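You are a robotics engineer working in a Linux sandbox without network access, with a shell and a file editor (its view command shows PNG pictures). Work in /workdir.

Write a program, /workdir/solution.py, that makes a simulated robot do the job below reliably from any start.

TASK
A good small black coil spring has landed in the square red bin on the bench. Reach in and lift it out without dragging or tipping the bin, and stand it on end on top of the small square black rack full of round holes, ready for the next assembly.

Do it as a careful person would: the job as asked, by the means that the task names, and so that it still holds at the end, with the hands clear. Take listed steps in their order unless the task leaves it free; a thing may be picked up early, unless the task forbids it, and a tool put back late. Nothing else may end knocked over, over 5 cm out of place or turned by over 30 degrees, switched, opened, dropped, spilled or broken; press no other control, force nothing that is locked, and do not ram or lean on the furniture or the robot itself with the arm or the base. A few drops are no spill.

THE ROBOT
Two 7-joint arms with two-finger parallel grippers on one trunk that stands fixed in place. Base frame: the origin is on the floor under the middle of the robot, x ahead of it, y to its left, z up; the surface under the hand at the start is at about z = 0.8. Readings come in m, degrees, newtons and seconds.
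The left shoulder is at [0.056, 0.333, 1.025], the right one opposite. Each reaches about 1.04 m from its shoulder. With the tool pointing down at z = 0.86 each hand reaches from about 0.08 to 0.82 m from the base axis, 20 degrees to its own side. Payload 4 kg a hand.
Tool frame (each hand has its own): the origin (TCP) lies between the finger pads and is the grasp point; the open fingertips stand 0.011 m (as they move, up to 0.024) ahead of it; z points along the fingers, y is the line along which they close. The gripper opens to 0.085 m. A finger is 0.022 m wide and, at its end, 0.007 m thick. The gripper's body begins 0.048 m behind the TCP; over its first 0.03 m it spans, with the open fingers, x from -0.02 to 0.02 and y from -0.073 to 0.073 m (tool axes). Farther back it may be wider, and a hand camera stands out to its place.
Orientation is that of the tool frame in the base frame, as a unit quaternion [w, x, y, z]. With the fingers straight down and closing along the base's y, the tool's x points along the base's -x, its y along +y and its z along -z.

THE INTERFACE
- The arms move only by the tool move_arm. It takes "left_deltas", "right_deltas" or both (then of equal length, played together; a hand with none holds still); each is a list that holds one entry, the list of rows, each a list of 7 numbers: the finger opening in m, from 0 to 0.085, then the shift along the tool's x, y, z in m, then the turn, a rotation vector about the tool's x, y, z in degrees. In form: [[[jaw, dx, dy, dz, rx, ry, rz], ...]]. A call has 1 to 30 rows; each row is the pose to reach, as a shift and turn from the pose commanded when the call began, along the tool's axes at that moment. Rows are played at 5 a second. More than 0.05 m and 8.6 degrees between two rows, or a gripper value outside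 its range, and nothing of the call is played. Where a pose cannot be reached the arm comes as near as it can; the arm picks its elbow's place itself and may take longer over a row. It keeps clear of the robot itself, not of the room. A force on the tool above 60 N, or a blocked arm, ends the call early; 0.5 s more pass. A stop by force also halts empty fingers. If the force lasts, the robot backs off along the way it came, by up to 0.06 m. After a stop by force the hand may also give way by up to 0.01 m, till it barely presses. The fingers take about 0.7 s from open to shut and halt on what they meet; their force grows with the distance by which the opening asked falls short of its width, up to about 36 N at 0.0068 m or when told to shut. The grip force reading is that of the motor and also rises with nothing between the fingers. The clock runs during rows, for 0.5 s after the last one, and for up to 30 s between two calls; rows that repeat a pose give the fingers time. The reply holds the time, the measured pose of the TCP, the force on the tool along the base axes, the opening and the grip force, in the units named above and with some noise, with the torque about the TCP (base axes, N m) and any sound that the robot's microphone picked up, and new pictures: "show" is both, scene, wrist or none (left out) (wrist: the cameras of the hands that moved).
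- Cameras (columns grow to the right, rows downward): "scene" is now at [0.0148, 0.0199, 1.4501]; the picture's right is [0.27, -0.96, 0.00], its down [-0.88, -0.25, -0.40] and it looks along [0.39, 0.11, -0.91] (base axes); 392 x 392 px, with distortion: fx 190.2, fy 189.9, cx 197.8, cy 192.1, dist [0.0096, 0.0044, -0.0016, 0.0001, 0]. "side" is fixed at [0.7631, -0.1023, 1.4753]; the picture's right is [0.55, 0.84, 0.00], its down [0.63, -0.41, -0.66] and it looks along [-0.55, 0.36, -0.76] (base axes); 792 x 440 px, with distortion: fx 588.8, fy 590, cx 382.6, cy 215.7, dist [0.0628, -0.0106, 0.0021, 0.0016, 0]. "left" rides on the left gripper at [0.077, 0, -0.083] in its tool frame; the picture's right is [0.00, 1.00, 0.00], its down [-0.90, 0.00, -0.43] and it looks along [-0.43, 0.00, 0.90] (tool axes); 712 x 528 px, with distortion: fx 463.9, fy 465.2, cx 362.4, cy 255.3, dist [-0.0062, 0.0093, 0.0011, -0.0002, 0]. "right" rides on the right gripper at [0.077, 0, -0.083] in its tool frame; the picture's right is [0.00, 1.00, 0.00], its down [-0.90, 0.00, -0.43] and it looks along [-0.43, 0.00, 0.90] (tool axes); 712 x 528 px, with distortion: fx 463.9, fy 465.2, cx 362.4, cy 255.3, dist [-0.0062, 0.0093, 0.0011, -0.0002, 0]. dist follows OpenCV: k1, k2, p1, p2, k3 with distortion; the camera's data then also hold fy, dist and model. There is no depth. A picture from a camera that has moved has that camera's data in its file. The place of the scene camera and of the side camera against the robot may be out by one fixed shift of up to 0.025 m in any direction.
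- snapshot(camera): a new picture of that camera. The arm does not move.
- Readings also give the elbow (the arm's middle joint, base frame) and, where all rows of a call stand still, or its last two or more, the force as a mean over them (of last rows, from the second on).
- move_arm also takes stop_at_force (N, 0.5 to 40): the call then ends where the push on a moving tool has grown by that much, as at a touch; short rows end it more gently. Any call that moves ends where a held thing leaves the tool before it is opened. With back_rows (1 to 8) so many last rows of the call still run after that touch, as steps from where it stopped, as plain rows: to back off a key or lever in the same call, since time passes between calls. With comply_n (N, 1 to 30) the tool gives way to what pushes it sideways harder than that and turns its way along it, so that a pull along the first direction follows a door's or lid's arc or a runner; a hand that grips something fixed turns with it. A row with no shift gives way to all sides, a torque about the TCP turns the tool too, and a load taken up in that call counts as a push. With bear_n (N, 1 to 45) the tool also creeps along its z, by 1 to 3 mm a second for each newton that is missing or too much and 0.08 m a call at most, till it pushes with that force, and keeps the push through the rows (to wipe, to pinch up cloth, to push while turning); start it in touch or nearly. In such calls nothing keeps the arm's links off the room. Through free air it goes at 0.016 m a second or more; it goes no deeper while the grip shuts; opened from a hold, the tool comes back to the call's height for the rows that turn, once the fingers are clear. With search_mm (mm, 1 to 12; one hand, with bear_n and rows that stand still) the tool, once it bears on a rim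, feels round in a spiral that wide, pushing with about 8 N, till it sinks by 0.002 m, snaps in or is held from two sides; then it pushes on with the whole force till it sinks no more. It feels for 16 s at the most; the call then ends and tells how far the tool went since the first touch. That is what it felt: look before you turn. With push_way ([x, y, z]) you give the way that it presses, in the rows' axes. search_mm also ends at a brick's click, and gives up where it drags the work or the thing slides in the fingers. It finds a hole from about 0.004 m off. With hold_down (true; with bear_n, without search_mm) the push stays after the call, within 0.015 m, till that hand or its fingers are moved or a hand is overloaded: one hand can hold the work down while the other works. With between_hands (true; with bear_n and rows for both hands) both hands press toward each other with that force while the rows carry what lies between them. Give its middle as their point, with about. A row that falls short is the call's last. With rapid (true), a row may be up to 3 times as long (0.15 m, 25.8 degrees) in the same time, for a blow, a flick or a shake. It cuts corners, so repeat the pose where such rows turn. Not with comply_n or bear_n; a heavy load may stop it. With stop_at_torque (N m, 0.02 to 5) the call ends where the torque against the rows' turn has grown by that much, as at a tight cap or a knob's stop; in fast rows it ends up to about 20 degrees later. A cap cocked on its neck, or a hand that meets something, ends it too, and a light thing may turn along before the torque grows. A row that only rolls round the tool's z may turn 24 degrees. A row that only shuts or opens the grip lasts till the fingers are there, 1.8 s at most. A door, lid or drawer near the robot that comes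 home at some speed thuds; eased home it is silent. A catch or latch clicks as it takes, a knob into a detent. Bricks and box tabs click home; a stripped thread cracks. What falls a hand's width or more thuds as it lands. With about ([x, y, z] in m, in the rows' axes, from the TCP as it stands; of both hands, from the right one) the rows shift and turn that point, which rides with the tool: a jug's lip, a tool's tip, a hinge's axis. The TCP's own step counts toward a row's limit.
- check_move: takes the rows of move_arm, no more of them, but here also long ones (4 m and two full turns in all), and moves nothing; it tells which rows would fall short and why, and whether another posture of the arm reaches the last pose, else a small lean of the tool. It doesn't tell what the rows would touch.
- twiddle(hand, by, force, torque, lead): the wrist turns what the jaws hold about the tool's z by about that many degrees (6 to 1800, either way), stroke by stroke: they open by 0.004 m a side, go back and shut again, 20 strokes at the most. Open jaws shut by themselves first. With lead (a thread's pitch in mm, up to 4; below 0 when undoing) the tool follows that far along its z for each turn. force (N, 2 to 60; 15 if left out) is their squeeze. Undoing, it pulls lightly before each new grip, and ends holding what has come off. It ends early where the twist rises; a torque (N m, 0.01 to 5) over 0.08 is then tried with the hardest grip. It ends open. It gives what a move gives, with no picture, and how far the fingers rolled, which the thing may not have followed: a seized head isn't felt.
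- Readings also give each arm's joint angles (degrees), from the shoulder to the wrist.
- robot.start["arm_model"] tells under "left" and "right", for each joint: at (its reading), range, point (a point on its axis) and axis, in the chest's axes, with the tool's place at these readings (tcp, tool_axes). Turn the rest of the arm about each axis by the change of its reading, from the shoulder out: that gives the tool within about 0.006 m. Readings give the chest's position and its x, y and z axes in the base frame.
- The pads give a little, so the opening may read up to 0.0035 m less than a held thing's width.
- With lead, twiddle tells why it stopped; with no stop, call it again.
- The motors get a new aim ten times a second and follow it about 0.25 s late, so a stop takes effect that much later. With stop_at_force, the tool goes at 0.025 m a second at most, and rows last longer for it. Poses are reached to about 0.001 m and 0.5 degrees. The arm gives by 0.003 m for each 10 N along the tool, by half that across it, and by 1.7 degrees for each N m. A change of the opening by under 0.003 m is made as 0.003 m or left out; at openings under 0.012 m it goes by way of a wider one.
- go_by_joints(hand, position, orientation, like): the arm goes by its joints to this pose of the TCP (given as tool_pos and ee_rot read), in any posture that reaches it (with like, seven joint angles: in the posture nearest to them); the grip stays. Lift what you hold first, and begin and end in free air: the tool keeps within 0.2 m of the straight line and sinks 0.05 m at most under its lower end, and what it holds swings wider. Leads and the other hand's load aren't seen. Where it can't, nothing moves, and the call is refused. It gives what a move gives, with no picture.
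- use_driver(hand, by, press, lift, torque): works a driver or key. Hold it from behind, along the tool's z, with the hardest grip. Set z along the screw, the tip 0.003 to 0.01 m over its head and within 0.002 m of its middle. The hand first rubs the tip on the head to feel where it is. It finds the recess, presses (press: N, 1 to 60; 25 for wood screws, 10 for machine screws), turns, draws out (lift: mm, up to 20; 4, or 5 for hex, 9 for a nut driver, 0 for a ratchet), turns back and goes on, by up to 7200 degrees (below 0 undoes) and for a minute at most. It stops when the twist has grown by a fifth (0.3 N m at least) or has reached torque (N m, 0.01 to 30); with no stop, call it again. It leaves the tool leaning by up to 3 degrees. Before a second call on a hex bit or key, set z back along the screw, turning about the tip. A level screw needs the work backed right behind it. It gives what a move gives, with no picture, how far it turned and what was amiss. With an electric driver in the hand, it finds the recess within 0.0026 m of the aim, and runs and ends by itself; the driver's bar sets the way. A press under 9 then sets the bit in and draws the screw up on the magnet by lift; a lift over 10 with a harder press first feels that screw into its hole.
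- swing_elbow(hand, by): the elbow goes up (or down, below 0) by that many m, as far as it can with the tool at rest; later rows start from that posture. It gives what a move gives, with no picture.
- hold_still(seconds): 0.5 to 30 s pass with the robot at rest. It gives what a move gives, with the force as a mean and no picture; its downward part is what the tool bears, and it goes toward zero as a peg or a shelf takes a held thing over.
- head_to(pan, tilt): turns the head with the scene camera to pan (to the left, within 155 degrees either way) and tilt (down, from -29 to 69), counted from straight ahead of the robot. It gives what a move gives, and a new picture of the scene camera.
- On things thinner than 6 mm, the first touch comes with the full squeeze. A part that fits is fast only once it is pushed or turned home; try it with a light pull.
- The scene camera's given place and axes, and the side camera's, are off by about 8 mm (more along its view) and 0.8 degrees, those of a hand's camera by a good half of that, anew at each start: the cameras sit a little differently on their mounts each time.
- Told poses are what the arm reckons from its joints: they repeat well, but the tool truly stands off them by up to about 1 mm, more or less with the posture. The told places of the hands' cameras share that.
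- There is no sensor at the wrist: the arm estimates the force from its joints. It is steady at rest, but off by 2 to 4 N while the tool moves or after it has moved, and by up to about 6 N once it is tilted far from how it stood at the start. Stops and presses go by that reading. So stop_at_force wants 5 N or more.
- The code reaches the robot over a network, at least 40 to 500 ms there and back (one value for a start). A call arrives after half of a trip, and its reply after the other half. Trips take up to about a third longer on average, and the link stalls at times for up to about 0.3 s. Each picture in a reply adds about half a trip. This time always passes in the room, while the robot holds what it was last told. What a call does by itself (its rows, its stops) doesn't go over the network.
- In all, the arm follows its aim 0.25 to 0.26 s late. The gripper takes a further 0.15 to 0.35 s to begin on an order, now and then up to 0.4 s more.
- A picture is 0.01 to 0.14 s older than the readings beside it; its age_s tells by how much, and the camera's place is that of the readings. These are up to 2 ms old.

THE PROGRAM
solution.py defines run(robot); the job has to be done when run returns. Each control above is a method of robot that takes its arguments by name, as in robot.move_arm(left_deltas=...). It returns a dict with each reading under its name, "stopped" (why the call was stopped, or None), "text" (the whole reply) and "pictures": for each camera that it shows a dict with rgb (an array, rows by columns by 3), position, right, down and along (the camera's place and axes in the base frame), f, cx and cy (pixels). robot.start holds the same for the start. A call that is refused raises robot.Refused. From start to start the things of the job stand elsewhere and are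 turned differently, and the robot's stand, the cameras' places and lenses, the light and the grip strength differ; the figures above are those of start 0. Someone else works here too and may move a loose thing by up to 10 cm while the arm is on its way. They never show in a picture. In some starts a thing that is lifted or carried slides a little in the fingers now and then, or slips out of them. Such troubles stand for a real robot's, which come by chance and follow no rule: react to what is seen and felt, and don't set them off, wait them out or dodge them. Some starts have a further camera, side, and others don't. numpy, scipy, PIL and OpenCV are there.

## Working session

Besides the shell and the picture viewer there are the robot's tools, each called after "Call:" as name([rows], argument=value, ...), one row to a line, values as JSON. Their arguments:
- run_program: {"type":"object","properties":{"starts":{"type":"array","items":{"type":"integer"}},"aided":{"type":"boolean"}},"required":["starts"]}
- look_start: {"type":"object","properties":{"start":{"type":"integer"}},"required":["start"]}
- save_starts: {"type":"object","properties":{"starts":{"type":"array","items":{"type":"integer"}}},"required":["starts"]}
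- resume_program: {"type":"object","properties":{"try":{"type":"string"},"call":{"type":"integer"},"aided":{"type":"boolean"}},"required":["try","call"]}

Start 0 reads:
time_s: 0.0
left_tool_pos: [0.4241, 0.34, 1.1148]
left_ee_rot: [0.0, 0.0, 1.0, 0.0]
left_wrist_force: [0.0, 0.0, 0.0]
left_ft_torque: [0.0, 0.0, 0.0]
left_width: 0.0851
left_grasp_force: 0.1
left_joint angles: [-55.7, 36.4, -99.7, 85.0, 36.5, 99.8, 140.8]
left_elbow: [0.1879, 0.539, 1.3671]
right_tool_pos: [0.3745, -0.0313, 1.1234]
right_ee_rot: [0.0, 0.0, 1.0, 0.0]
right_wrist_force: [0.0, 0.0, 0.0]
right_ft_torque: [0.0, 0.0, 0.0]
right_width: 0.0851
right_grasp_force: 0.1
right_joint angles: [42.6, 16.5, -1.0, 72.6, 0.2, 90.9, 136.4]
right_elbow: [0.152, -0.2531, 1.4279]
chest position: [0.0001, 0.0001, 1.0246]
chest axes: [[1.0, -0.0002, 0.0], [0.0002, 1.0, 0.0], [0.0, 0.0, 1.0]]
head pan, tilt: [15.7, 66.2]
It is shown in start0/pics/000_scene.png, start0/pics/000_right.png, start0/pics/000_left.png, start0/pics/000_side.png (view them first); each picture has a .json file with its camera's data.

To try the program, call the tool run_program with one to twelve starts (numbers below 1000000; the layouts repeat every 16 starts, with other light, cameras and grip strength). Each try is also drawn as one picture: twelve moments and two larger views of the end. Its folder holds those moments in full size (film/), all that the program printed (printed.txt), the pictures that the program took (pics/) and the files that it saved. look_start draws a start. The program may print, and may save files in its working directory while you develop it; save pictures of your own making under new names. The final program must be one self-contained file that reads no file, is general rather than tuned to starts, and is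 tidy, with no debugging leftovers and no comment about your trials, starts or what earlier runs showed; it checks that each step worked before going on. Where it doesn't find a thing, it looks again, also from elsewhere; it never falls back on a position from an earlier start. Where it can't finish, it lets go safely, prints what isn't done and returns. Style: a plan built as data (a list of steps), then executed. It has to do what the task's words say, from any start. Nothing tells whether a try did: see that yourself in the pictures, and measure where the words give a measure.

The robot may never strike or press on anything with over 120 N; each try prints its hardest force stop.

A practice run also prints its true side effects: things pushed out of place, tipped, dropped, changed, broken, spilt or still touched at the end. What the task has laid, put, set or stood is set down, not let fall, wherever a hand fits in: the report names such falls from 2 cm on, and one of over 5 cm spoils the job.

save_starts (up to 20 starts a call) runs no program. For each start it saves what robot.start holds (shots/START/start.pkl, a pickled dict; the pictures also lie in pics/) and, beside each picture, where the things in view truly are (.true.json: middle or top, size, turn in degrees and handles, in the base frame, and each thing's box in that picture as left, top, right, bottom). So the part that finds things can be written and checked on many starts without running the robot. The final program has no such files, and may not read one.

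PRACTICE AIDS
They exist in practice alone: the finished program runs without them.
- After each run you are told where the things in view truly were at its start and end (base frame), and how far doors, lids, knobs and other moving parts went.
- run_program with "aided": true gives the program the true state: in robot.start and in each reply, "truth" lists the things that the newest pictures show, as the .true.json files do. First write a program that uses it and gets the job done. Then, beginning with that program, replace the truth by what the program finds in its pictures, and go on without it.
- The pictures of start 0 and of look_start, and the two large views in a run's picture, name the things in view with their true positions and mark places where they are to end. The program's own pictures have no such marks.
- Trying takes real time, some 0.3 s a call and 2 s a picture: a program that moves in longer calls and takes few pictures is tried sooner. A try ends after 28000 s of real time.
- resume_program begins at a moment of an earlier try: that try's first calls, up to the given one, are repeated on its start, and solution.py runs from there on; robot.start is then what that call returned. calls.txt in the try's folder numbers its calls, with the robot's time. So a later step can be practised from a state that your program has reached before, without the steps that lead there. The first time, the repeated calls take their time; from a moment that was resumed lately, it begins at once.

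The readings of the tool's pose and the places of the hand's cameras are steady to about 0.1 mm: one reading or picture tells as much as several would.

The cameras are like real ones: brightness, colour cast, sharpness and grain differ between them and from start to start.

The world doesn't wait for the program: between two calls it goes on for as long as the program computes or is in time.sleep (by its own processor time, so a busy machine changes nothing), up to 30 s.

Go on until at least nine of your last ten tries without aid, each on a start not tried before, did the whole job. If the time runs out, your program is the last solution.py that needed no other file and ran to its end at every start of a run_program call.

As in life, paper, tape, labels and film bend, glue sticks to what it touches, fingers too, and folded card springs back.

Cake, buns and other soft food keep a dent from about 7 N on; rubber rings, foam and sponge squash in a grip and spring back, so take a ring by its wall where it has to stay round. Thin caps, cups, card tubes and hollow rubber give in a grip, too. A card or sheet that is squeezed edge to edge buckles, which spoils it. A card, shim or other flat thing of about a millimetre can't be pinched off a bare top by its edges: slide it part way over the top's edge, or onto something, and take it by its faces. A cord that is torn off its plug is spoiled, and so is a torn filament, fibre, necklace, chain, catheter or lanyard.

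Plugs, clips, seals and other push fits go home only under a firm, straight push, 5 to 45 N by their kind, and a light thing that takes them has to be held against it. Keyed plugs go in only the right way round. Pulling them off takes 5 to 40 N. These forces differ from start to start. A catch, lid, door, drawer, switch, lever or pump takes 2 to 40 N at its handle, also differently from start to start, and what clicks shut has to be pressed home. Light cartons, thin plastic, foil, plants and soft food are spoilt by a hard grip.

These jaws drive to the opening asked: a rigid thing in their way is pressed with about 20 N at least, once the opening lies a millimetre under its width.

```bash
cd /workdir; ls -laR . | head -50; cat start0/pics/*.json
```

```text
.:
total 16
drwxr-xr-x  4 agent agent 4096 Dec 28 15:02 .
drwxr-xr-x 22 root  root  4096 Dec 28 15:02 ..
drwxr-xr-x  2 agent agent 4096 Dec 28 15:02 pics
drwxr-xr-x  3 agent agent 4096 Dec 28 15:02 start0

./pics:
total 8
drwxr-xr-x 2 agent agent 4096 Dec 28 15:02 .
drwxr-xr-x 4 agent agent 4096 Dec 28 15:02 ..

./start0:
total 12
drwxr-xr-x 3 agent agent 4096 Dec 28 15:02 .
drwxr-xr-x 4 agent agent 4096 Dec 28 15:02 ..
drwxr-xr-x 2 agent agent 4096 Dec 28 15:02 pics

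./start0/pics:
total 1780
drwxr-xr-x 2 agent agent   4096 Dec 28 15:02 .
drwxr-xr-x 3 agent agent   4096 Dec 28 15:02 ..
-rw-r--r-- 1 agent agent    273 Jan  1  1970 000_left.json
-rw-r--r-- 1 agent agent 483774 Jan  1  1970 000_left.png
-rw-r--r-- 1 agent agent    273 Jan  1  1970 000_right.json
-rw-r--r-- 1 agent agent 512863 Jan  1  1970 000_right.png
-rw-r--r-- 1 agent agent    275 Jan  1  1970 000_scene.json
-rw-r--r-- 1 agent agent 255344 Jan  1  1970 000_scene.png
-rw-r--r-- 1 agent agent    275 Jan  1  1970 000_side.json
-rw-r--r-- 1 agent agent 533498 Jan  1  1970 000_side.png
{"position": [0.3477, 0.3409, 1.1982], "right": [-0.0013, 1.0, 0.0005], "down": [0.9026, 0.001, 0.4306], "along": [0.4306, 0.0009, -0.9026], "f": 463.9, "cx": 362.4, "cy": 255.3, "fy": 465.2, "dist": [-0.0062, 0.0093, 0.0011, -0.0002, 0], "model": "radial", "age_s": 0.035}{"position": [0.2985, -0.0314, 1.2063], "right": [-0.0004, 1.0, 0.0003], "down": [0.903, 0.0003, 0.4297], "along": [0.4297, 0.0004, -0.903], "f": 463.9, "cx": 362.4, "cy": 255.3, "fy": 465.2, "dist": [-0.0062, 0.0093, 0.0011, -0.0002, 0], "model": "radial", "age_s": 0.045}{"position": [0.0148, 0.0199, 1.4501], "right": [0.2701, -0.9628, 0.0], "down": [-0.8809, -0.2471, -0.4037], "along": [0.3887, 0.109, -0.9149], "f": 190.2, "cx": 197.8, "cy": 192.1, "fy": 189.9, "dist": [0.0096, 0.0044, -0.0016, 0.0001, 0], "model": "radial", "age_s": 0.032}{"position": [0.7631, -0.1023, 1.4753], "right": [0.5475, 0.8368, 0.0], "down": [0.6319, -0.4134, -0.6556], "along": [-0.5486, 0.359, -0.7551], "f": 588.8, "cx": 382.6, "cy": 215.7, "fy": 590.0, "dist": [0.0628, -0.0106, 0.0021, 0.0016, 0], "model": "radial", "age_s": 0.027}
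```

View /workdir/start0/pics/000_scene.png

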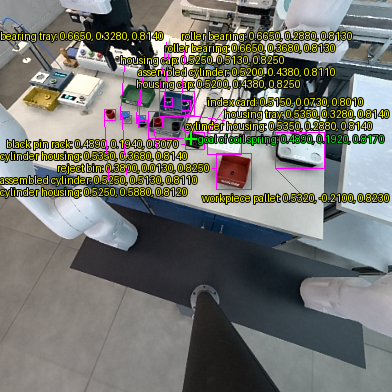

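View /workdir/start0/pics/000_right.png

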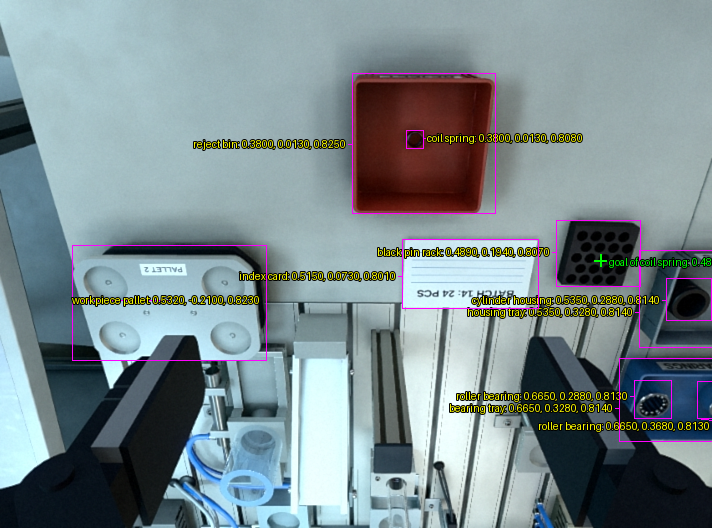

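View /workdir/start0/pics/000_left.png

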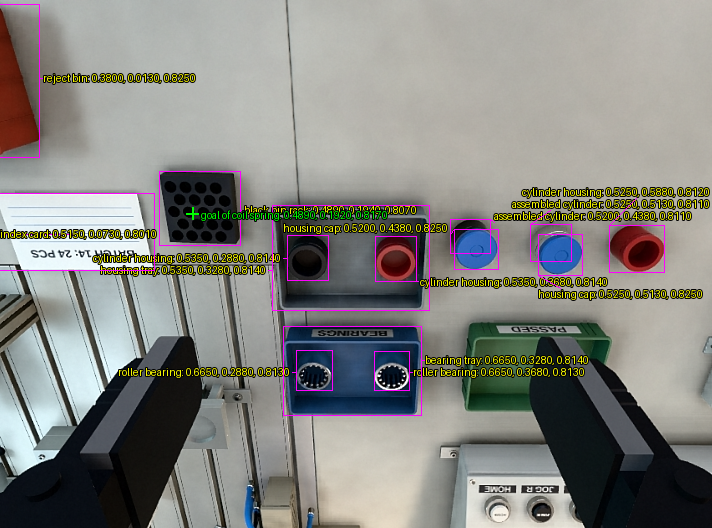

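View /workdir/start0/pics/000_side.png

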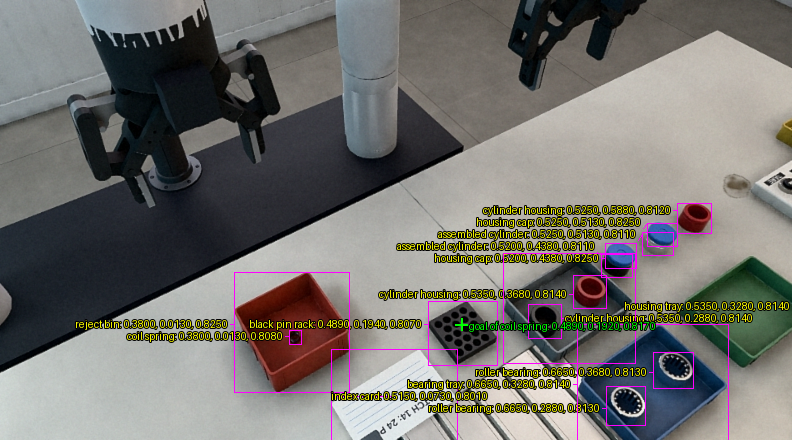

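Call:
save_starts(starts=[0,1,2,3,4,5,6,7,8,9,10,11,12,13,14,15])

```text
shots/0: start.pkl, pics/000_scene.true.json, pics/000_right.true.json, pics/000_left.true.json, pics/000_side.true.json
shots/1: start.pkl, pics/000_scene.true.json, pics/000_right.true.json, pics/000_left.true.json, pics/000_side.true.json
shots/2: start.pkl, pics/000_scene.true.json, pics/000_right.true.json, pics/000_left.true.json, pics/000_side.true.json
shots/3: start.pkl, pics/000_scene.true.json, pics/000_right.true.json, pics/000_left.true.json, pics/000_side.true.json
shots/4: start.pkl, pics/000_scene.true.json, pics/000_right.true.json, pics/000_left.true.json, pics/000_side.true.json
shots/5: start.pkl, pics/000_scene.true.json, pics/000_right.true.json, pics/000_left.true.json, pics/000_side.true.json
shots/6: start.pkl, pics/000_scene.true.json, pics/000_right.true.json, pics/000_left.true.json, pics/000_side.true.json
shots/7: start.pkl, pics/000_scene.true.json, pics/000_right.true.json, pics/000_left.true.json, pics/000_side.true.json
shots/8: start.pkl, pics/000_scene.true.json, pics/000_right.true.json, pics/000_left.true.json, pics/000_side.true.json
shots/9: start.pkl, pics/000_scene.true.json, pics/000_right.true.json, pics/000_left.true.json, pics/000_side.true.json
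shots/10: start.pkl, pics/000_scene.true.json, pics/000_right.true.json, pics/000_left.true.json, pics/000_side.true.json
shots/11: start.pkl, pics/000_scene.true.json, pics/000_right.true.json, pics/000_left.true.json, pics/000_side.true.json
shots/12: start.pkl, pics/000_scene.true.json, pics/000_right.true.json, pics/000_left.true.json, pics/000_side.true.json
shots/13: start.pkl, pics/000_scene.true.json, pics/000_right.true.json, pics/000_left.true.json, pics/000_side.true.json
shots/14: start.pkl, pics/000_scene.true.json, pics/000_right.true.json, pics/000_left.true.json, pics/000_side.true.json
shots/15: start.pkl, pics/000_scene.true.json, pics/000_right.true.json, pics/000_left.true.json, pics/000_side.true.json
```

```bash
cd /workdir; ls; nproc; python3 -c "import cv2,scipy,numpy;print(cv2.__version__,scipy.__version__,numpy.__version__)"
```

```text
pics
shots
start0
2
4.12.0 1.16.1 2.3.5
```

```bash
cd /workdir; ls shots/0/pics; cat shots/0/pics/000_right.true.json; python3 - <<'E'
import pickle,json,glob
d=pickle.load(open('shots/0/start.pkl','rb'))
for k,v in d.items():
    if k=='pictures':
        for c,p in v.items(): print(c,{a:(b if a!='rgb' else b.shape) for a,b in p.items()})
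    else: print(k,repr(v)[:1800])
for s in range(16):
    seen={}
    for f in glob.glob(f'shots/{s}/pics/*.true.json'):
        t=json.load(open(f))
        print(type(t), list(t)[:3] if isinstance(t,dict) else len(t)); break
    break
E
```

```text
000_left.json
000_left.png
000_left.true.json
000_right.json
000_right.png
000_right.true.json
000_scene.json
000_scene.png
000_scene.true.json
000_side.json
000_side.png
000_side.true.json
{"time_s": 0.0, "things": [{"name": "coil spring", "centre": [0.38, 0.013, 0.808], "size": [0.014, 0.014, 0.01], "yaw": -90.0, "tilt": 0, "foot_top_z": [0.803, 0.813], "box": [406, 130, 423, 148]}, {"name": "black pin rack", "centre": [0.489, 0.194, 0.807], "size": [0.06, 0.062, 0.014], "yaw": 88.0, "tilt": 0, "foot_top_z": [0.8, 0.814], "box": [556, 220, 640, 286]}, {"name": "reject bin", "centre": [0.38, 0.013, 0.825], "size": [0.105, 0.105, 0.05], "yaw": -90.0, "tilt": 0, "foot_top_z": [0.8, 0.85], "box": [352, 73, 495, 213]}, {"name": "housing cap", "centre": [0.52, 0.438, 0.825], "size": [0.036, 0.036, 0.01], "yaw": -90.0, "tilt": 0, "foot_top_z": [0.82, 0.83]}, {"name": "cylinder housing", "centre": [0.535, 0.368, 0.814], "size": [0.036, 0.036, 0.022], "yaw": -90.0, "tilt": 0, "foot_top_z": [0.803, 0.825]}, {"name": "cylinder housing", "centre": [0.535, 0.288, 0.814], "size": [0.036, 0.036, 0.022], "yaw": -90.0, "tilt": 0, "foot_top_z": [0.803, 0.825], "box": [666, 278, 711, 320]}, {"name": "housing tray", "centre": [0.535, 0.328, 0.814], "size": [0.135, 0.095, 0.028], "yaw": -90.0, "tilt": 0, "foot_top_z": [0.8, 0.828], "box": [639, 250, 733, 347]}, {"name": "assembled cylinder", "centre": [0.52, 0.438, 0.811], "size": [0.036, 0.036, 0.022], "yaw": -90.0, "tilt": 0, "foot_top_z": [0.8, 0.822]}, {"name": "housing cap", "centre": [0.525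, 0.513, 0.825], "size": [0.036, 0.036, 0.01], "yaw": -90.0, "tilt": 0, "foot_top_z": [0.82, 0.83]}, {"name": "assembled cylinder", "centre": [0.525, 0.513, 0.811], "size": [0.036, 0.036, 0.022], "yaw": -90.0, "tilt": 0, "foot_top_z": [0.8, 0.822]}, {"name": "index card", "centre": [0.515, 0.073, 0.801], "size": [0.127, 0.076, 0.002], "yaw": -90.0, "tilt": 0, "foot_top_z": [0.8, 0.802], "box": [402, 239, 538, 308]}, {"name": "workpiece pallet", "centre": [0.532, -0.21, 0.823], "size": [0.162, 0.11, 0.046], "yaw": -90.0, "tilt": 0, "foot_top_z": [0.8, 0.846], "box": [72, 245, 266, 360]}, {"name": "roller bearing", "centre": [0.665, 0.368, 0.813], "size": [0.036, 0.035, 0.021], "yaw": -90.0, "tilt": 0, "foot_top_z": [0.803, 0.824], "box": [697, 381, 734, 418]}, {"name": "roller bearing", "centre": [0.665, 0.288, 0.813], "size": [0.036, 0.035, 0.021], "yaw": -90.0, "tilt": 0, "foot_top_z": [0.803, 0.824], "box": [634, 380, 671, 418]}, {"name": "bearing tray", "centre": [0.665, 0.328, 0.814], "size": [0.135, 0.095, 0.028], "yaw": -90.0, "tilt": 0, "foot_top_z": [0.8, 0.828], "box": [619, 358, 734, 441]}, {"name": "cylinder housing", "centre": [0.525, 0.588, 0.812], "size": [0.036, 0.036, 0.025], "yaw": -90.0, "tilt": 0, "foot_top_z": [0.8, 0.825]}]}stopped None
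text 'time_s: 0.0\nleft_tool_pos: [0.4241, 0.34, 1.1148]\nleft_ee_rot: [0.0, 0.0, 1.0, 0.0]\nleft_wrist_force: [0.0, 0.0, 0.0]\nleft_ft_torque: [0.0, 0.0, 0.0]\nleft_width: 0.0851\nleft_grasp_force: 0.1\nleft_joint angles: [-55.7, 36.4, -99.7, 85.0, 36.5, 99.8, 140.8]\nleft_elbow: [0.1879, 0.539, 1.3671]\nright_tool_pos: [0.3745, -0.0313, 1.1234]\nright_ee_rot: [0.0, 0.0, 1.0, 0.0]\nright_wrist_force: [0.0, 0.0, 0.0]\nright_ft_torque: [0.0, 0.0, 0.0]\nright_width: 0.0851\nright_grasp_force: 0.1\nright_joint angles: [42.6, 16.5, -1.0, 72.6, 0.2, 90.9, 136.4]\nright_elbow: [0.152, -0.2531, 1.4279]\nchest position: [0.0001, 0.0001, 1.0246]\nchest axes: [[1.0, -0.0002, 0.0], [0.0002, 1.0, 0.0], [0.0, 0.0, 1.0]]\nhead pan, tilt: [15.7, 66.2]'
time_s 0.0
left_tool_pos [0.4241, 0.34, 1.1148]
left_ee_rot [0.0, 0.0, 1.0, 0.0]
left_wrist_force [0.0, 0.0, 0.0]
left_ft_torque [0.0, 0.0, 0.0]
left_width 0.0851
left_grasp_force 0.1
left_joint angles [-55.7, 36.4, -99.7, 85.0, 36.5, 99.8, 140.8]
left_elbow [0.1879, 0.539, 1.3671]
right_tool_pos [0.3745, -0.0313, 1.1234]
right_ee_rot [0.0, 0.0, 1.0, 0.0]
right_wrist_force [0.0, 0.0, 0.0]
right_ft_torque [0.0, 0.0, 0.0]
right_width 0.0851
right_grasp_force 0.1
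right_joint angles [42.6, 16.5, -1.0, 72.6, 0.2, 90.9, 136.4]
right_elbow [0.152, -0.2531, 1.4279]
chest position [0.0001, 0.0001, 1.0246]
chest axes [[1.0, -0.0002, 0.0], [0.0002, 1.0, 0.0], [0.0, 0.0, 1.0]]
head pan, tilt [15.7, 66.2]
scene {'position': array([0.0148, 0.0199, 1.4501]), 'right': array([ 0.2701, -0.9628,  0.    ]), 'down': array([-0.8809, -0.2471, -0.4037]), 'along': array([ 0.3887,  0.109 , -0.9149]), 'f': 190.2, 'cx': 197.8, 'cy': 192.1, 'fy': 189.9, 'dist': array([ 0.0096,  0.0044, -0.0016,  0.0001,  0.    ]), 'model': 'radial', 'age_s': 0.032, 'rgb': (392, 392, 3)}
right {'position': array([ 0.2985, -0.0314,  1.2063]), 'right': array([-4.e-04,  1.e+00,  3.e-04]), 'down': array([9.030e-01, 3.000e-04, 4.297e-01]), 'along': array([ 4.297e-01,  4.000e-04, -9.030e-01]), 'f': 463.9, 'cx': 362.4, 'cy': 255.3, 'fy': 465.2, 'dist': array([-0.0062,  0.0093,  0.0011, -0.0002,  0.    ]), 'model': 'radial', 'age_s': 0.045, 'rgb': (528, 712, 3)}
left {'position': array([0.3477, 0.3409, 1.1982]), 'right': array([-1.3e-03,  1.0e+00,  5.0e-04]), 'down': array([0.9026, 0.001 , 0.4306]), 'along': array([ 4.306e-01,  9.000e-04, -9.026e-01]), 'f': 463.9, 'cx': 362.4, 'cy': 255.3, 'fy': 465.2, 'dist': array([-0.0062,  0.0093,  0.0011, -0.0002,  0.    ]), 'model': 'radial', 'age_s': 0.035, 'rgb': (528, 712, 3)}
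side {'position': array([ 0.7631, -0.1023,  1.4753]), 'right': array([0.5475, 0.8368, 0.    ]), 'down': array([ 0.6319, -0.4134, -0.6556]), 'along': array([-0.5486,  0.359 , -0.7551]), 'f': 588.8, 'cx': 382.6, 'cy': 215.7, 'fy': 590.0, 'dist': array([ 0.0628, -0.0106,  0.0021,  0.0016,  0.    ]), 'model': 'radial', 'age_s': 0.027, 'rgb': (440, 792, 3)}
arm_model {'left': {'at': [-55.68, 36.43, -99.68, 84.97, 36.49, 99.78, 140.84], 'range': [[-175.0, 175.0], [-126.0, 126.0], [-175.0, 175.0], [2.0, 145.0], [-175.0, 175.0], [-117.0, 117.0], [-175.0, 175.0]], 'point': [[0.06, 0.33, -0.1284], [0.0556, 0.333, 0.0], [0.1207, 0.4398, 0.1693], [0.1874, 0.5394, 0.3423], [0.343, 0.4062, 0.3815], [0.4239, 0.3402, 0.3995], [0.4239, 0.3401, 0.232]], 'axis': [[0.0, 0.0, -1.0], [-0.8259, 0.5638, 0.0], [0.3348, 0.4904, 0.8046], [0.5861, 0.5602, -0.5854], [0.7644, -0.622, 0.1701], [0.631, 0.7757, 0.0008], [0.0008, 0.0005, -1.0]], 'slides': [False, False, False, False, False, False, False], 'tcp': [0.424, 0.3402, 0.09], 'tool_axes': [[-1.0, -0.0005, -0.0008], [-0.0005, 1.0, 0.0005], [0.0008, 0.0005, -1.0]]}, 'right': {'at': [42.64, 16.54, -0.97, 72.58, 0.24, 90.87, 136.4], 'range': [[-175.0, 175.0], [-126.0, 126.0], [-175.0, 175.0], [2.0, 145.0], [-175.0, 175.0], [-117.0, 117.0], [-175.0, 175.0]], 'point': [[0.06, -0.33, -0.1284], [0.0636, -0.334, 0.0], [0.112, -0.2981, 0.2017], [0.1517, -0.2529, 0.4034], [0.2983, -0.1046, 0.4066], [0.3749, -0.0315, 0.4082], [0.3748, -0.0313, 0.2408]], 'axis': [[0.0, 0.0, 1.0], [-0.6774, 0.7356, 0.0], [-0.2095, -0.1929, -0.9586], [-0.6892, 0.7245, 0.0048], [-0.7245, -0.6891, -0.0154], [-0.6892, 0.7246, 0.0005], [0.0002, -0.0006, 1.0]], 'slides': [False, False, False, False, False, False, False], 'tcp': [0.3748, -0.0312, 0.0987], 'tool_axes': [[-1.0, 0.0006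, 0.0002], [0.0006, 1.0, 0.0006], [-0.0002, 0.0006, -1.0]]}}
<class 'dict'> ['time_s', 'things']
```

```bash
cd /workdir; cat > common.py <<'E'
import pickle,json,glob,numpy as np
def load(s):
    d=pickle.load(open(f'/workdir/shots/{s}/start.pkl','rb'))
    T={}
    allt={}
    for f in sorted(glob.glob(f'/workdir/shots/{s}/pics/*.true.json')):
        for t in json.load(open(f))['things']:
            T.setdefault(t['name'],t); allt[(t['name'],tuple(t['centre']))]=t
    return d,T,list(allt.values())
E
python3 - <<'E'
from common import *
import cv2
ims=[]
for s in range(16):
    d,T,A=load(s)
    print(s,list(d['pictures']),'L',d['left_tool_pos'],'R',d['right_tool_pos'],d['right_ee_rot'],d['head pan, tilt'],d['chest position'], d['pictures']['right']['f'],d['pictures']['right']['rgb'].shape)
    for n in ['coil spring','reject bin','black pin rack']:
        t=T.get(n); print('    ',n,t and (t['centre'],t['size'],t['yaw'],t['tilt'],t['foot_top_z']))
    print('    ',sorted(set(T)-{'coil spring','reject bin','black pin rack'}))
    ims.append(cv2.resize(d['pictures']['right']['rgb'],(475,352),interpolation=cv2.INTER_AREA))
cv2.imwrite('m_right.png',np.vstack([np.hstack(ims[i:i+4]) for i in range(0,16,4)])[...,::-1])
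E
```

```text
0 ['scene', 'right', 'left', 'side'] L [0.4241, 0.34, 1.1148] R [0.3745, -0.0313, 1.1234] [0.0, 0.0, 1.0, 0.0] [15.7, 66.2] [0.0001, 0.0001, 1.0246] 463.9 (528, 712, 3)
     coil spring ([0.38, 0.013, 0.808], [0.014, 0.014, 0.01], -90.0, 0, [0.803, 0.813])
     reject bin ([0.38, 0.013, 0.825], [0.105, 0.105, 0.05], -90.0, 0, [0.8, 0.85])
     black pin rack ([0.489, 0.194, 0.807], [0.06, 0.062, 0.014], 88.0, 0, [0.8, 0.814])
     ['assembled cylinder', 'bearing tray', 'cylinder housing', 'housing cap', 'housing tray', 'index card', 'roller bearing', 'workpiece pallet']
1 ['scene', 'right', 'left', 'side'] L [0.5066, 0.1984, 1.0513] R [0.5178, -0.1651, 1.0363] [0.0, 0.0, 1.0, 0.0] [18.3, 64.8] [0.0002, -0.0001, 1.0248] 463.9 (528, 712, 3)
     coil spring ([0.307, 0.0, 0.808], [0.014, 0.014, 0.01], -90.0, 0, [0.803, 0.813])
     reject bin ([0.307, 0.0, 0.825], [0.105, 0.105, 0.05], -90.0, 0, [0.8, 0.85])
     black pin rack ([0.529, 0.046, 0.807], [0.06, 0.062, 0.014], -170.0, 0, [0.8, 0.814])
     ['assembled cylinder', 'bearing tray', 'clear spring tube', 'cylinder housing', 'housing cap', 'housing tray', 'index card', 'magazine pusher', 'roller bearing', 'workpiece pallet']
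2 ['scene', 'right', 'left', 'side'] L [0.4539, 0.0752, 1.0608] R [0.3926, -0.2403, 1.1136] [0.001, 0.001, 1.0, 0.001] [3.7, 63.5] [0.0, -0.0001, 1.0249] 463.9 (528, 712, 3)
     coil spring ([0.308, -0.05, 0.808], [0.014, 0.014, 0.01], -90.0, 0, [0.803, 0.813])
     reject bin ([0.308, -0.05, 0.825], [0.105, 0.105, 0.05], -90.0, 0, [0.8, 0.85])
     black pin rack ([0.475, -0.11, 0.807], [0.06, 0.062, 0.014], 49.0, 0, [0.8, 0.814])
     ['assembled cylinder', 'bearing tray', 'clear spring tube', 'cylinder housing', 'housing cap', 'housing tray', 'index card', 'roller bearing', 'workpiece pallet']
3 ['scene', 'right', 'left', 'side'] L [0.4135, 0.2019, 1.1218] R [0.5108, -0.1854, 1.0275] [0.0, 0.0, 1.0, 0.0] [-18.1, 53.0] [0.0001, 0.0001, 1.0248] 463.9 (528, 712, 3)
     coil spring ([0.365, -0.05, 0.808], [0.014, 0.014, 0.01], -90.0, 0, [0.803, 0.813])
     reject bin ([0.365, -0.05, 0.825], [0.105, 0.105, 0.05], -90.0, 0, [0.8, 0.85])
     black pin rack ([0.692, 0.016, 0.807], [0.06, 0.062, 0.014], -17.0, 0, [0.8, 0.814])
     ['assembled cylinder', 'bearing tray', 'clear spring tube', 'cylinder housing', 'housing cap', 'housing tray', 'index card', 'magazine pusher', 'roller bearing', 'workpiece pallet']
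4 ['scene', 'right', 'left', 'side'] L [0.498, 0.2179, 1.0375] R [0.5173, -0.1659, 1.035] [0.0, 0.0, 1.0, 0.0] [1.7, 60.6] [0.0001, 0.0002, 1.0248] 463.9 (528, 712, 3)
     coil spring ([0.313, -0.05, 0.808], [0.014, 0.014, 0.01], -90.0, 0, [0.803, 0.813])
     reject bin ([0.313, -0.05, 0.825], [0.105, 0.105, 0.05], -90.0, 0, [0.8, 0.85])
     black pin rack ([0.556, 0.066, 0.807], [0.06, 0.062, 0.014], -108.0, 0, [0.8, 0.814])
     ['assembled cylinder', 'bearing tray', 'clear spring tube', 'cylinder housing', 'housing cap', 'housing tray', 'index card', 'roller bearing', 'workpiece pallet']
5 ['scene', 'right', 'left', 'side'] L [0.5411, 0.0483, 1.0628] R [0.5357, -0.4482, 1.0297] [0.002, -0.001, 1.0, 0.0] [7.0, 57.9] [0.0, -0.0001, 1.0247] 463.9 (528, 712, 3)
     coil spring ([0.271, -0.05, 0.808], [0.014, 0.014, 0.01], -90.0, 0, [0.803, 0.813])
     reject bin ([0.271, -0.05, 0.825], [0.105, 0.105, 0.05], -90.0, 0, [0.8, 0.85])
     black pin rack ([0.399, -0.129, 0.807], [0.06, 0.062, 0.014], -1.0, 0, [0.8, 0.814])
     ['bearing tray', 'clear spring tube', 'cylinder housing', 'housing cap', 'housing tray', 'index card', 'magazine pusher', 'roller bearing', 'short air hose', 'workpiece pallet']
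6 ['scene', 'right', 'left', 'side'] L [0.5045, 0.2014, 1.0307] R [0.4374, -0.1415, 1.1239] [0.0, 0.0, 1.0, 0.0] [-6.8, 49.1] [-0.0002, -0.0002, 1.0247] 463.9 (528, 712, 3)
     coil spring ([0.39, 0.05, 0.808], [0.014, 0.014, 0.01], -90.0, 0, [0.803, 0.813])
     reject bin ([0.39, 0.05, 0.825], [0.105, 0.105, 0.05], -90.0, 0, [0.8, 0.85])
     black pin rack ([0.508, -0.056, 0.807], [0.06, 0.062, 0.014], -74.0, 0, [0.8, 0.814])
     ['assembled cylinder', 'bearing tray', 'clear spring tube', 'cylinder housing', 'housing cap', 'housing tray', 'index card', 'roller bearing', 'workpiece pallet']
7 ['scene', 'right', 'left', 'side'] L [0.4973, 0.3818, 1.0366] R [0.376, 0.0067, 1.0699] [0.0, 0.0, 1.0, 0.0] [1.9, 68.8] [-0.0002, 0.0, 1.0249] 463.9 (528, 712, 3)
     coil spring ([0.349, 0.05, 0.808], [0.014, 0.014, 0.01], -90.0, 0, [0.803, 0.813])
     reject bin ([0.349, 0.05, 0.825], [0.105, 0.105, 0.05], -90.0, 0, [0.8, 0.85])
     black pin rack ([0.418, 0.208, 0.807], [0.06, 0.062, 0.014], 177.0, 0, [0.8, 0.814])
     ['assembled cylinder', 'bearing tray', 'cylinder housing', 'housing cap', 'housing tray', 'index card', 'passed tray', 'roller bearing']
8 ['scene', 'right', 'left', 'side'] L [0.4154, 0.1968, 1.0738] R [0.4226, -0.1805, 1.083] [0.0, 0.0, 1.0, 0.0] [-17.9, 61.1] [0.0, -0.0, 1.0247] 463.9 (528, 712, 3)
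     coil spring ([0.447, 0.0, 0.808], [0.014, 0.014, 0.01], -90.0, 0, [0.803, 0.813])
     reject bin ([0.447, 0.0, 0.825], [0.105, 0.105, 0.05], -90.0, 0, [0.8, 0.85])
     black pin rack ([0.719, 0.016, 0.807], [0.06, 0.062, 0.014], 158.0, 0, [0.8, 0.814])
     ['assembled cylinder', 'bearing tray', 'cylinder housing', 'housing cap', 'housing tray', 'index card', 'roller bearing', 'workpiece pallet']
9 ['scene', 'right', 'left', 'side'] L [0.5451, 0.4623, 1.0315] R [0.4463, -0.1106, 1.1033] [0.0, 0.0, 1.0, 0.0] [12.2, 52.1] [0.0001, -0.0001, 1.0248] 463.9 (528, 712, 3)
     coil spring ([0.313, 0.0, 0.808], [0.014, 0.014, 0.01], -90.0, 0, [0.803, 0.813])
     reject bin ([0.313, 0.0, 0.825], [0.105, 0.105, 0.05], -90.0, 0, [0.8, 0.85])
     black pin rack ([0.437, 0.185, 0.807], [0.06, 0.062, 0.014], 3.0, 0, [0.8, 0.814])
     ['assembled cylinder', 'bearing tray', 'cylinder housing', 'housing cap', 'housing tray', 'passed tray', 'roller bearing', 'tare button']
10 ['scene', 'right', 'left', 'side'] L [0.4024, 0.2227, 1.0992] R [0.4405, -0.1317, 1.0494] [0.0, 0.0, 1.0, 0.0] [9.8, 58.2] [-0.0001, -0.0001, 1.0248] 463.9 (528, 712, 3)
     coil spring ([0.264, -0.05, 0.808], [0.014, 0.014, 0.01], -90.0, 0, [0.803, 0.813])
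     reject bin ([0.264, -0.05, 0.825], [0.105, 0.105, 0.05], -90.0, 0, [0.8, 0.85])
     black pin rack ([0.486, 0.068, 0.807], [0.06, 0.062, 0.014], 114.0, 0, [0.8, 0.814])
     ['assembled cylinder', 'bearing tray', 'clear spring tube', 'cylinder housing', 'housing cap', 'housing tray', 'index card', 'roller bearing', 'workpiece pallet']
11 ['scene', 'right', 'left', 'side'] L [0.4921, 0.2301, 1.0284] R [0.4977, -0.2183, 1.0507] [0.0, 0.0, 1.0, 0.0] [-1.1, 54.0] [-0.0001, -0.0, 1.0248] 463.9 (528, 712, 3)
     coil spring ([0.336, 0.05, 0.808], [0.014, 0.014, 0.01], -90.0, 0, [0.803, 0.813])
     reject bin ([0.336, 0.05, 0.825], [0.105, 0.105, 0.05], -90.0, 0, [0.8, 0.85])
     black pin rack ([0.502, -0.051, 0.807], [0.06, 0.062, 0.014], -3.0, 0, [0.8, 0.814])
     ['assembled cylinder', 'bearing tray', 'clear spring tube', 'cylinder housing', 'housing cap', 'housing tray', 'index card', 'magazine pusher', 'roller bearing', 'workpiece pallet']
12 ['scene', 'right', 'left', 'side'] L [0.4506, 0.0924, 1.0494] R [0.4521, -0.3017, 1.0854] [0.0, 0.001, 1.0, 0.0] [-27.8, 57.0] [0.0001, 0.0001, 1.0249] 463.9 (528, 712, 3)
     coil spring ([0.319, -0.05, 0.808], [0.014, 0.014, 0.01], -90.0, 0, [0.803, 0.813])
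     reject bin ([0.319, -0.05, 0.825], [0.105, 0.105, 0.05], -90.0, 0, [0.8, 0.85])
     black pin rack ([0.702, -0.051, 0.807], [0.06, 0.062, 0.014], 11.0, 0, [0.8, 0.814])
     ['assembled cylinder', 'bearing tray', 'clear spring tube', 'cylinder housing', 'housing cap', 'housing tray', 'index card', 'magazine pusher', 'roller bearing', 'workpiece pallet']
13 ['scene', 'right', 'left', 'side'] L [0.4111, 0.205, 1.1222] R [0.4463, -0.1122, 1.0416] [0.001, -0.002, 1.0, 0.0] [2.8, 64.5] [0.0002, 0.0001, 1.0249] 463.9 (528, 712, 3)
     coil spring ([0.352, 0.0, 0.808], [0.014, 0.014, 0.01], -90.0, 0, [0.803, 0.813])
     reject bin ([0.352, 0.0, 0.825], [0.105, 0.105, 0.05], -90.0, 0, [0.8, 0.85])
     black pin rack ([0.645, 0.099, 0.807], [0.06, 0.062, 0.014], 36.0, 0, [0.8, 0.814])
     ['assembled cylinder', 'bearing tray', 'clear spring tube', 'cylinder housing', 'housing cap', 'housing tray', 'index card', 'magazine pusher', 'roller bearing', 'workpiece pallet']
14 ['scene', 'right', 'left', 'side'] L [0.5177, 0.4151, 1.0276] R [0.3749, -0.0266, 1.1236] [-0.001, 0.001, 1.0, -0.001] [-5.4, 54.0] [-0.0001, -0.0001, 1.0249] 463.9 (528, 712, 3)
     coil spring ([0.287, 0.05, 0.808], [0.014, 0.014, 0.01], -90.0, 0, [0.803, 0.813])
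     reject bin ([0.287, 0.05, 0.825], [0.105, 0.105, 0.05], -90.0, 0, [0.8, 0.85])
     black pin rack ([0.558, 0.174, 0.807], [0.06, 0.062, 0.014], 17.0, 0, [0.8, 0.814])
     ['assembled cylinder', 'bearing tray', 'cylinder housing', 'housing cap', 'housing tray', 'index card', 'passed tray', 'roller bearing']
15 ['scene', 'right', 'left', 'side'] L [0.4297, 0.164, 1.0868] R [0.4366, -0.1439, 1.0652] [0.0, 0.0, 1.0, 0.001] [-11.2, 56.6] [0.0, 0.0001, 1.0247] 463.9 (528, 712, 3)
     coil spring ([0.322, 0.0, 0.808], [0.014, 0.014, 0.01], -90.0, 0, [0.803, 0.813])
     reject bin ([0.322, 0.0, 0.825], [0.105, 0.105, 0.05], -90.0, 0, [0.8, 0.85])
     black pin rack ([0.586, 0.0, 0.807], [0.06, 0.062, 0.014], -94.0, 0, [0.8, 0.814])
     ['assembled cylinder', 'bearing tray', 'clear spring tube', 'cylinder housing', 'housing cap', 'housing tray', 'index card', 'roller bearing', 'workpiece pallet']
```

View /workdir/m_right.png

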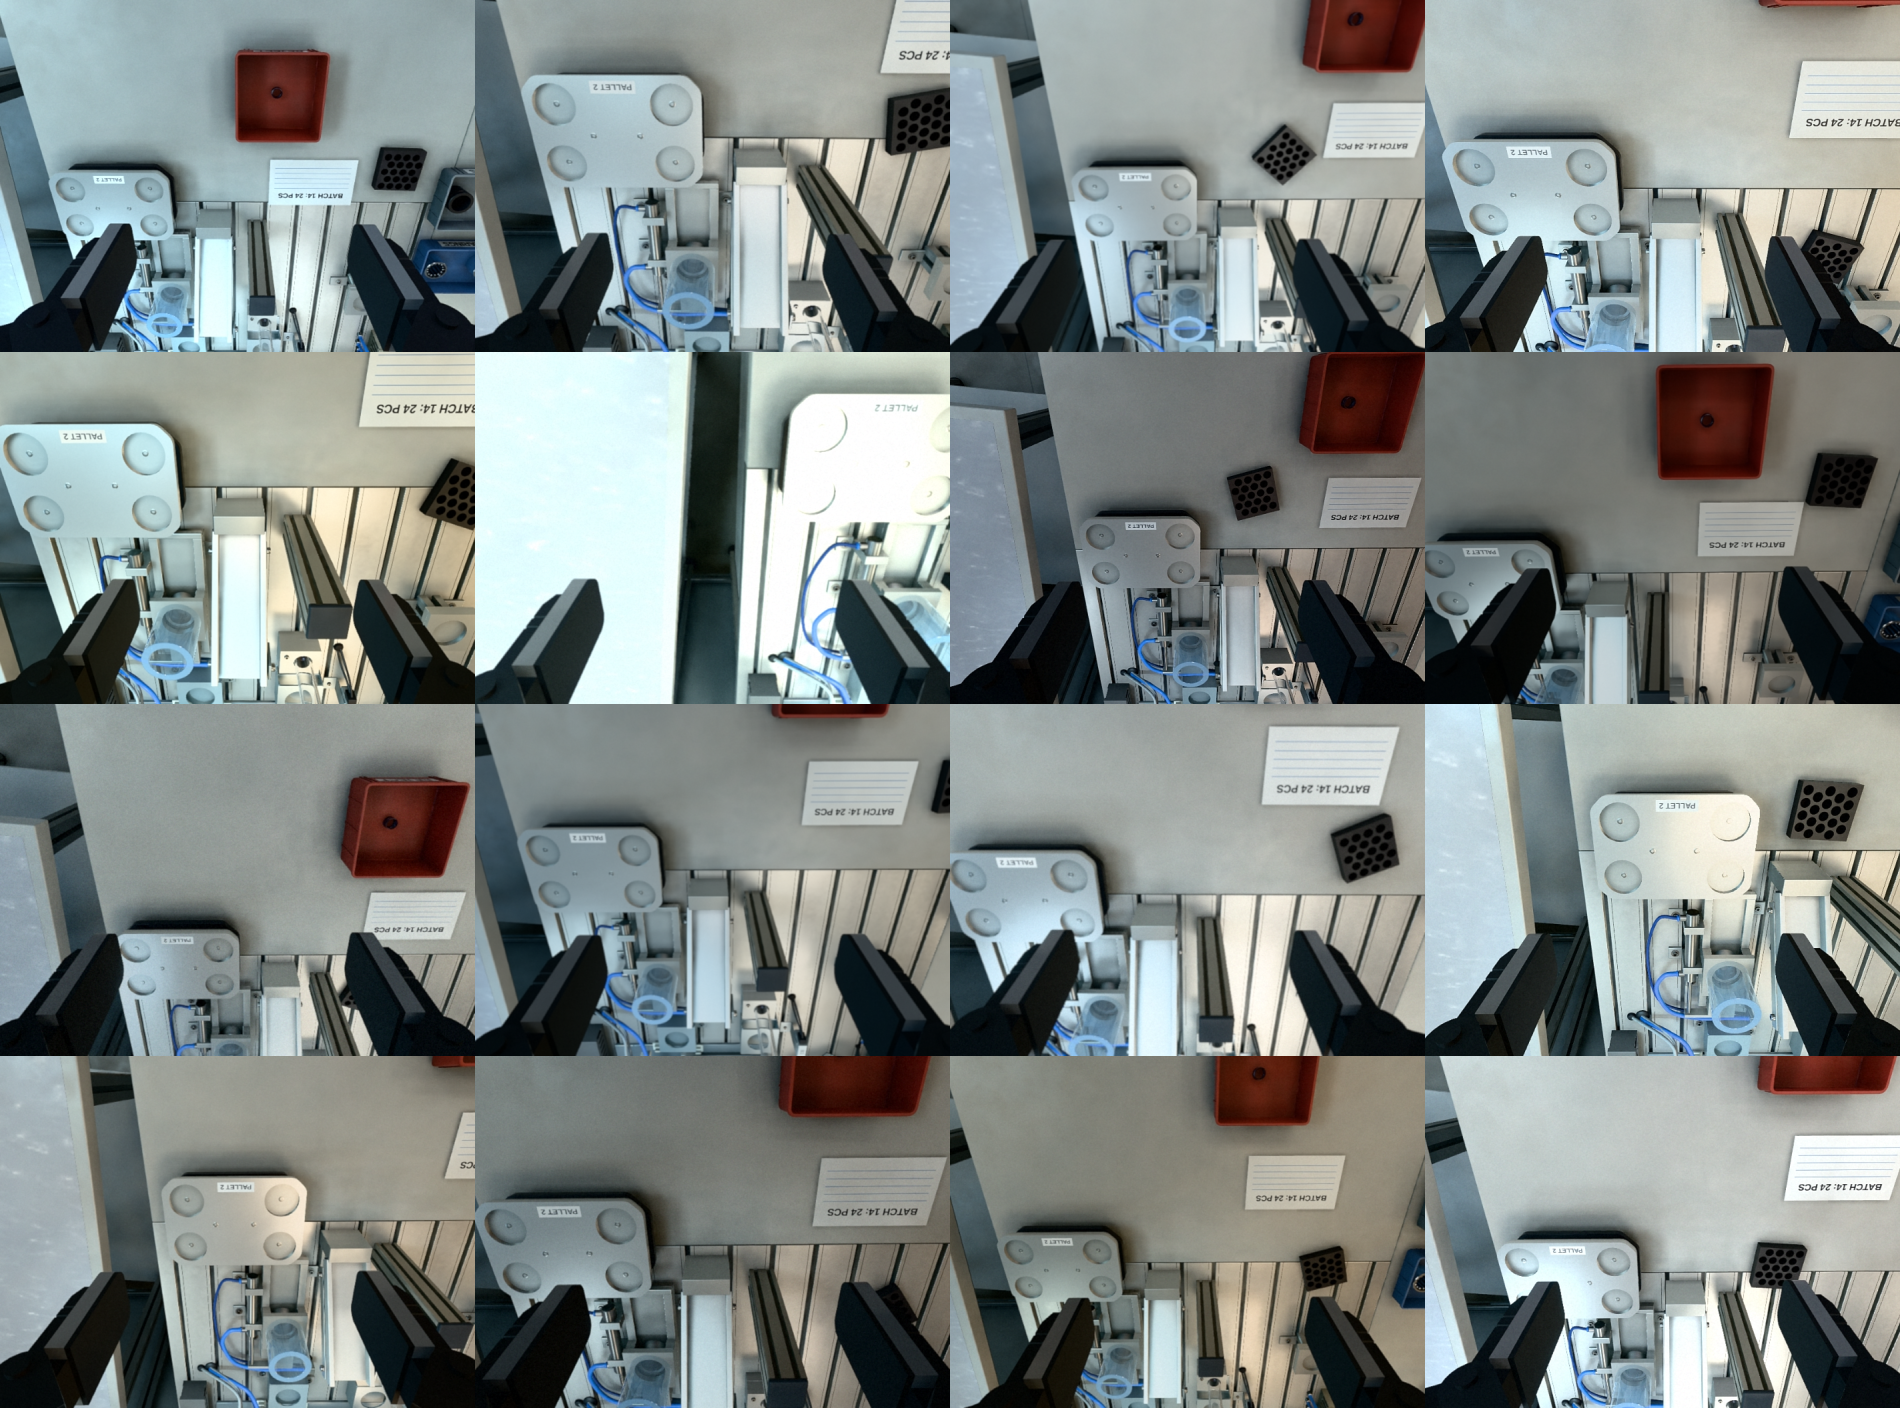

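```bash
cd /workdir; python3 - <<'E'
from common import *
import cv2
for cam,sz in [('side',(495,275)),('left',(475,352)),('scene',(392,392))]:
    ims=[]
    for s in range(16):
        d,T,A=load(s)
        im=cv2.resize(d['pictures'][cam]['rgb'],sz,interpolation=cv2.INTER_AREA)
        cv2.putText(im,str(s),(5,20),0,0.7,(255,255,0),2)
        ims.append(im)
    cv2.imwrite(f'm_{cam}.png',np.vstack([np.hstack(ims[i:i+4]) for i in range(0,16,4)])[...,::-1])
for s in range(16):
    d,T,A=load(s)
    print(s,[(n,T[n]['centre'],T[n]['foot_top_z']) for n in ['workpiece pallet','housing tray','clear spring tube','magazine pusher'] if n in T], np.round(np.array(T['black pin rack']['centre'])-T['housing tray']['centre'],3)[:2], np.round(np.array(T['reject bin']['centre'])-T['housing tray']['centre'],3)[:2])
E
```

```text
0 [('workpiece pallet', [0.532, -0.21, 0.823], [0.8, 0.846]), ('housing tray', [0.535, 0.328, 0.814], [0.8, 0.828])] [-0.046 -0.134] [-0.155 -0.315]Traceback (most recent call last):
  File "<stdin>", line 13, in <module>
KeyError: 'foot_top_z'
```

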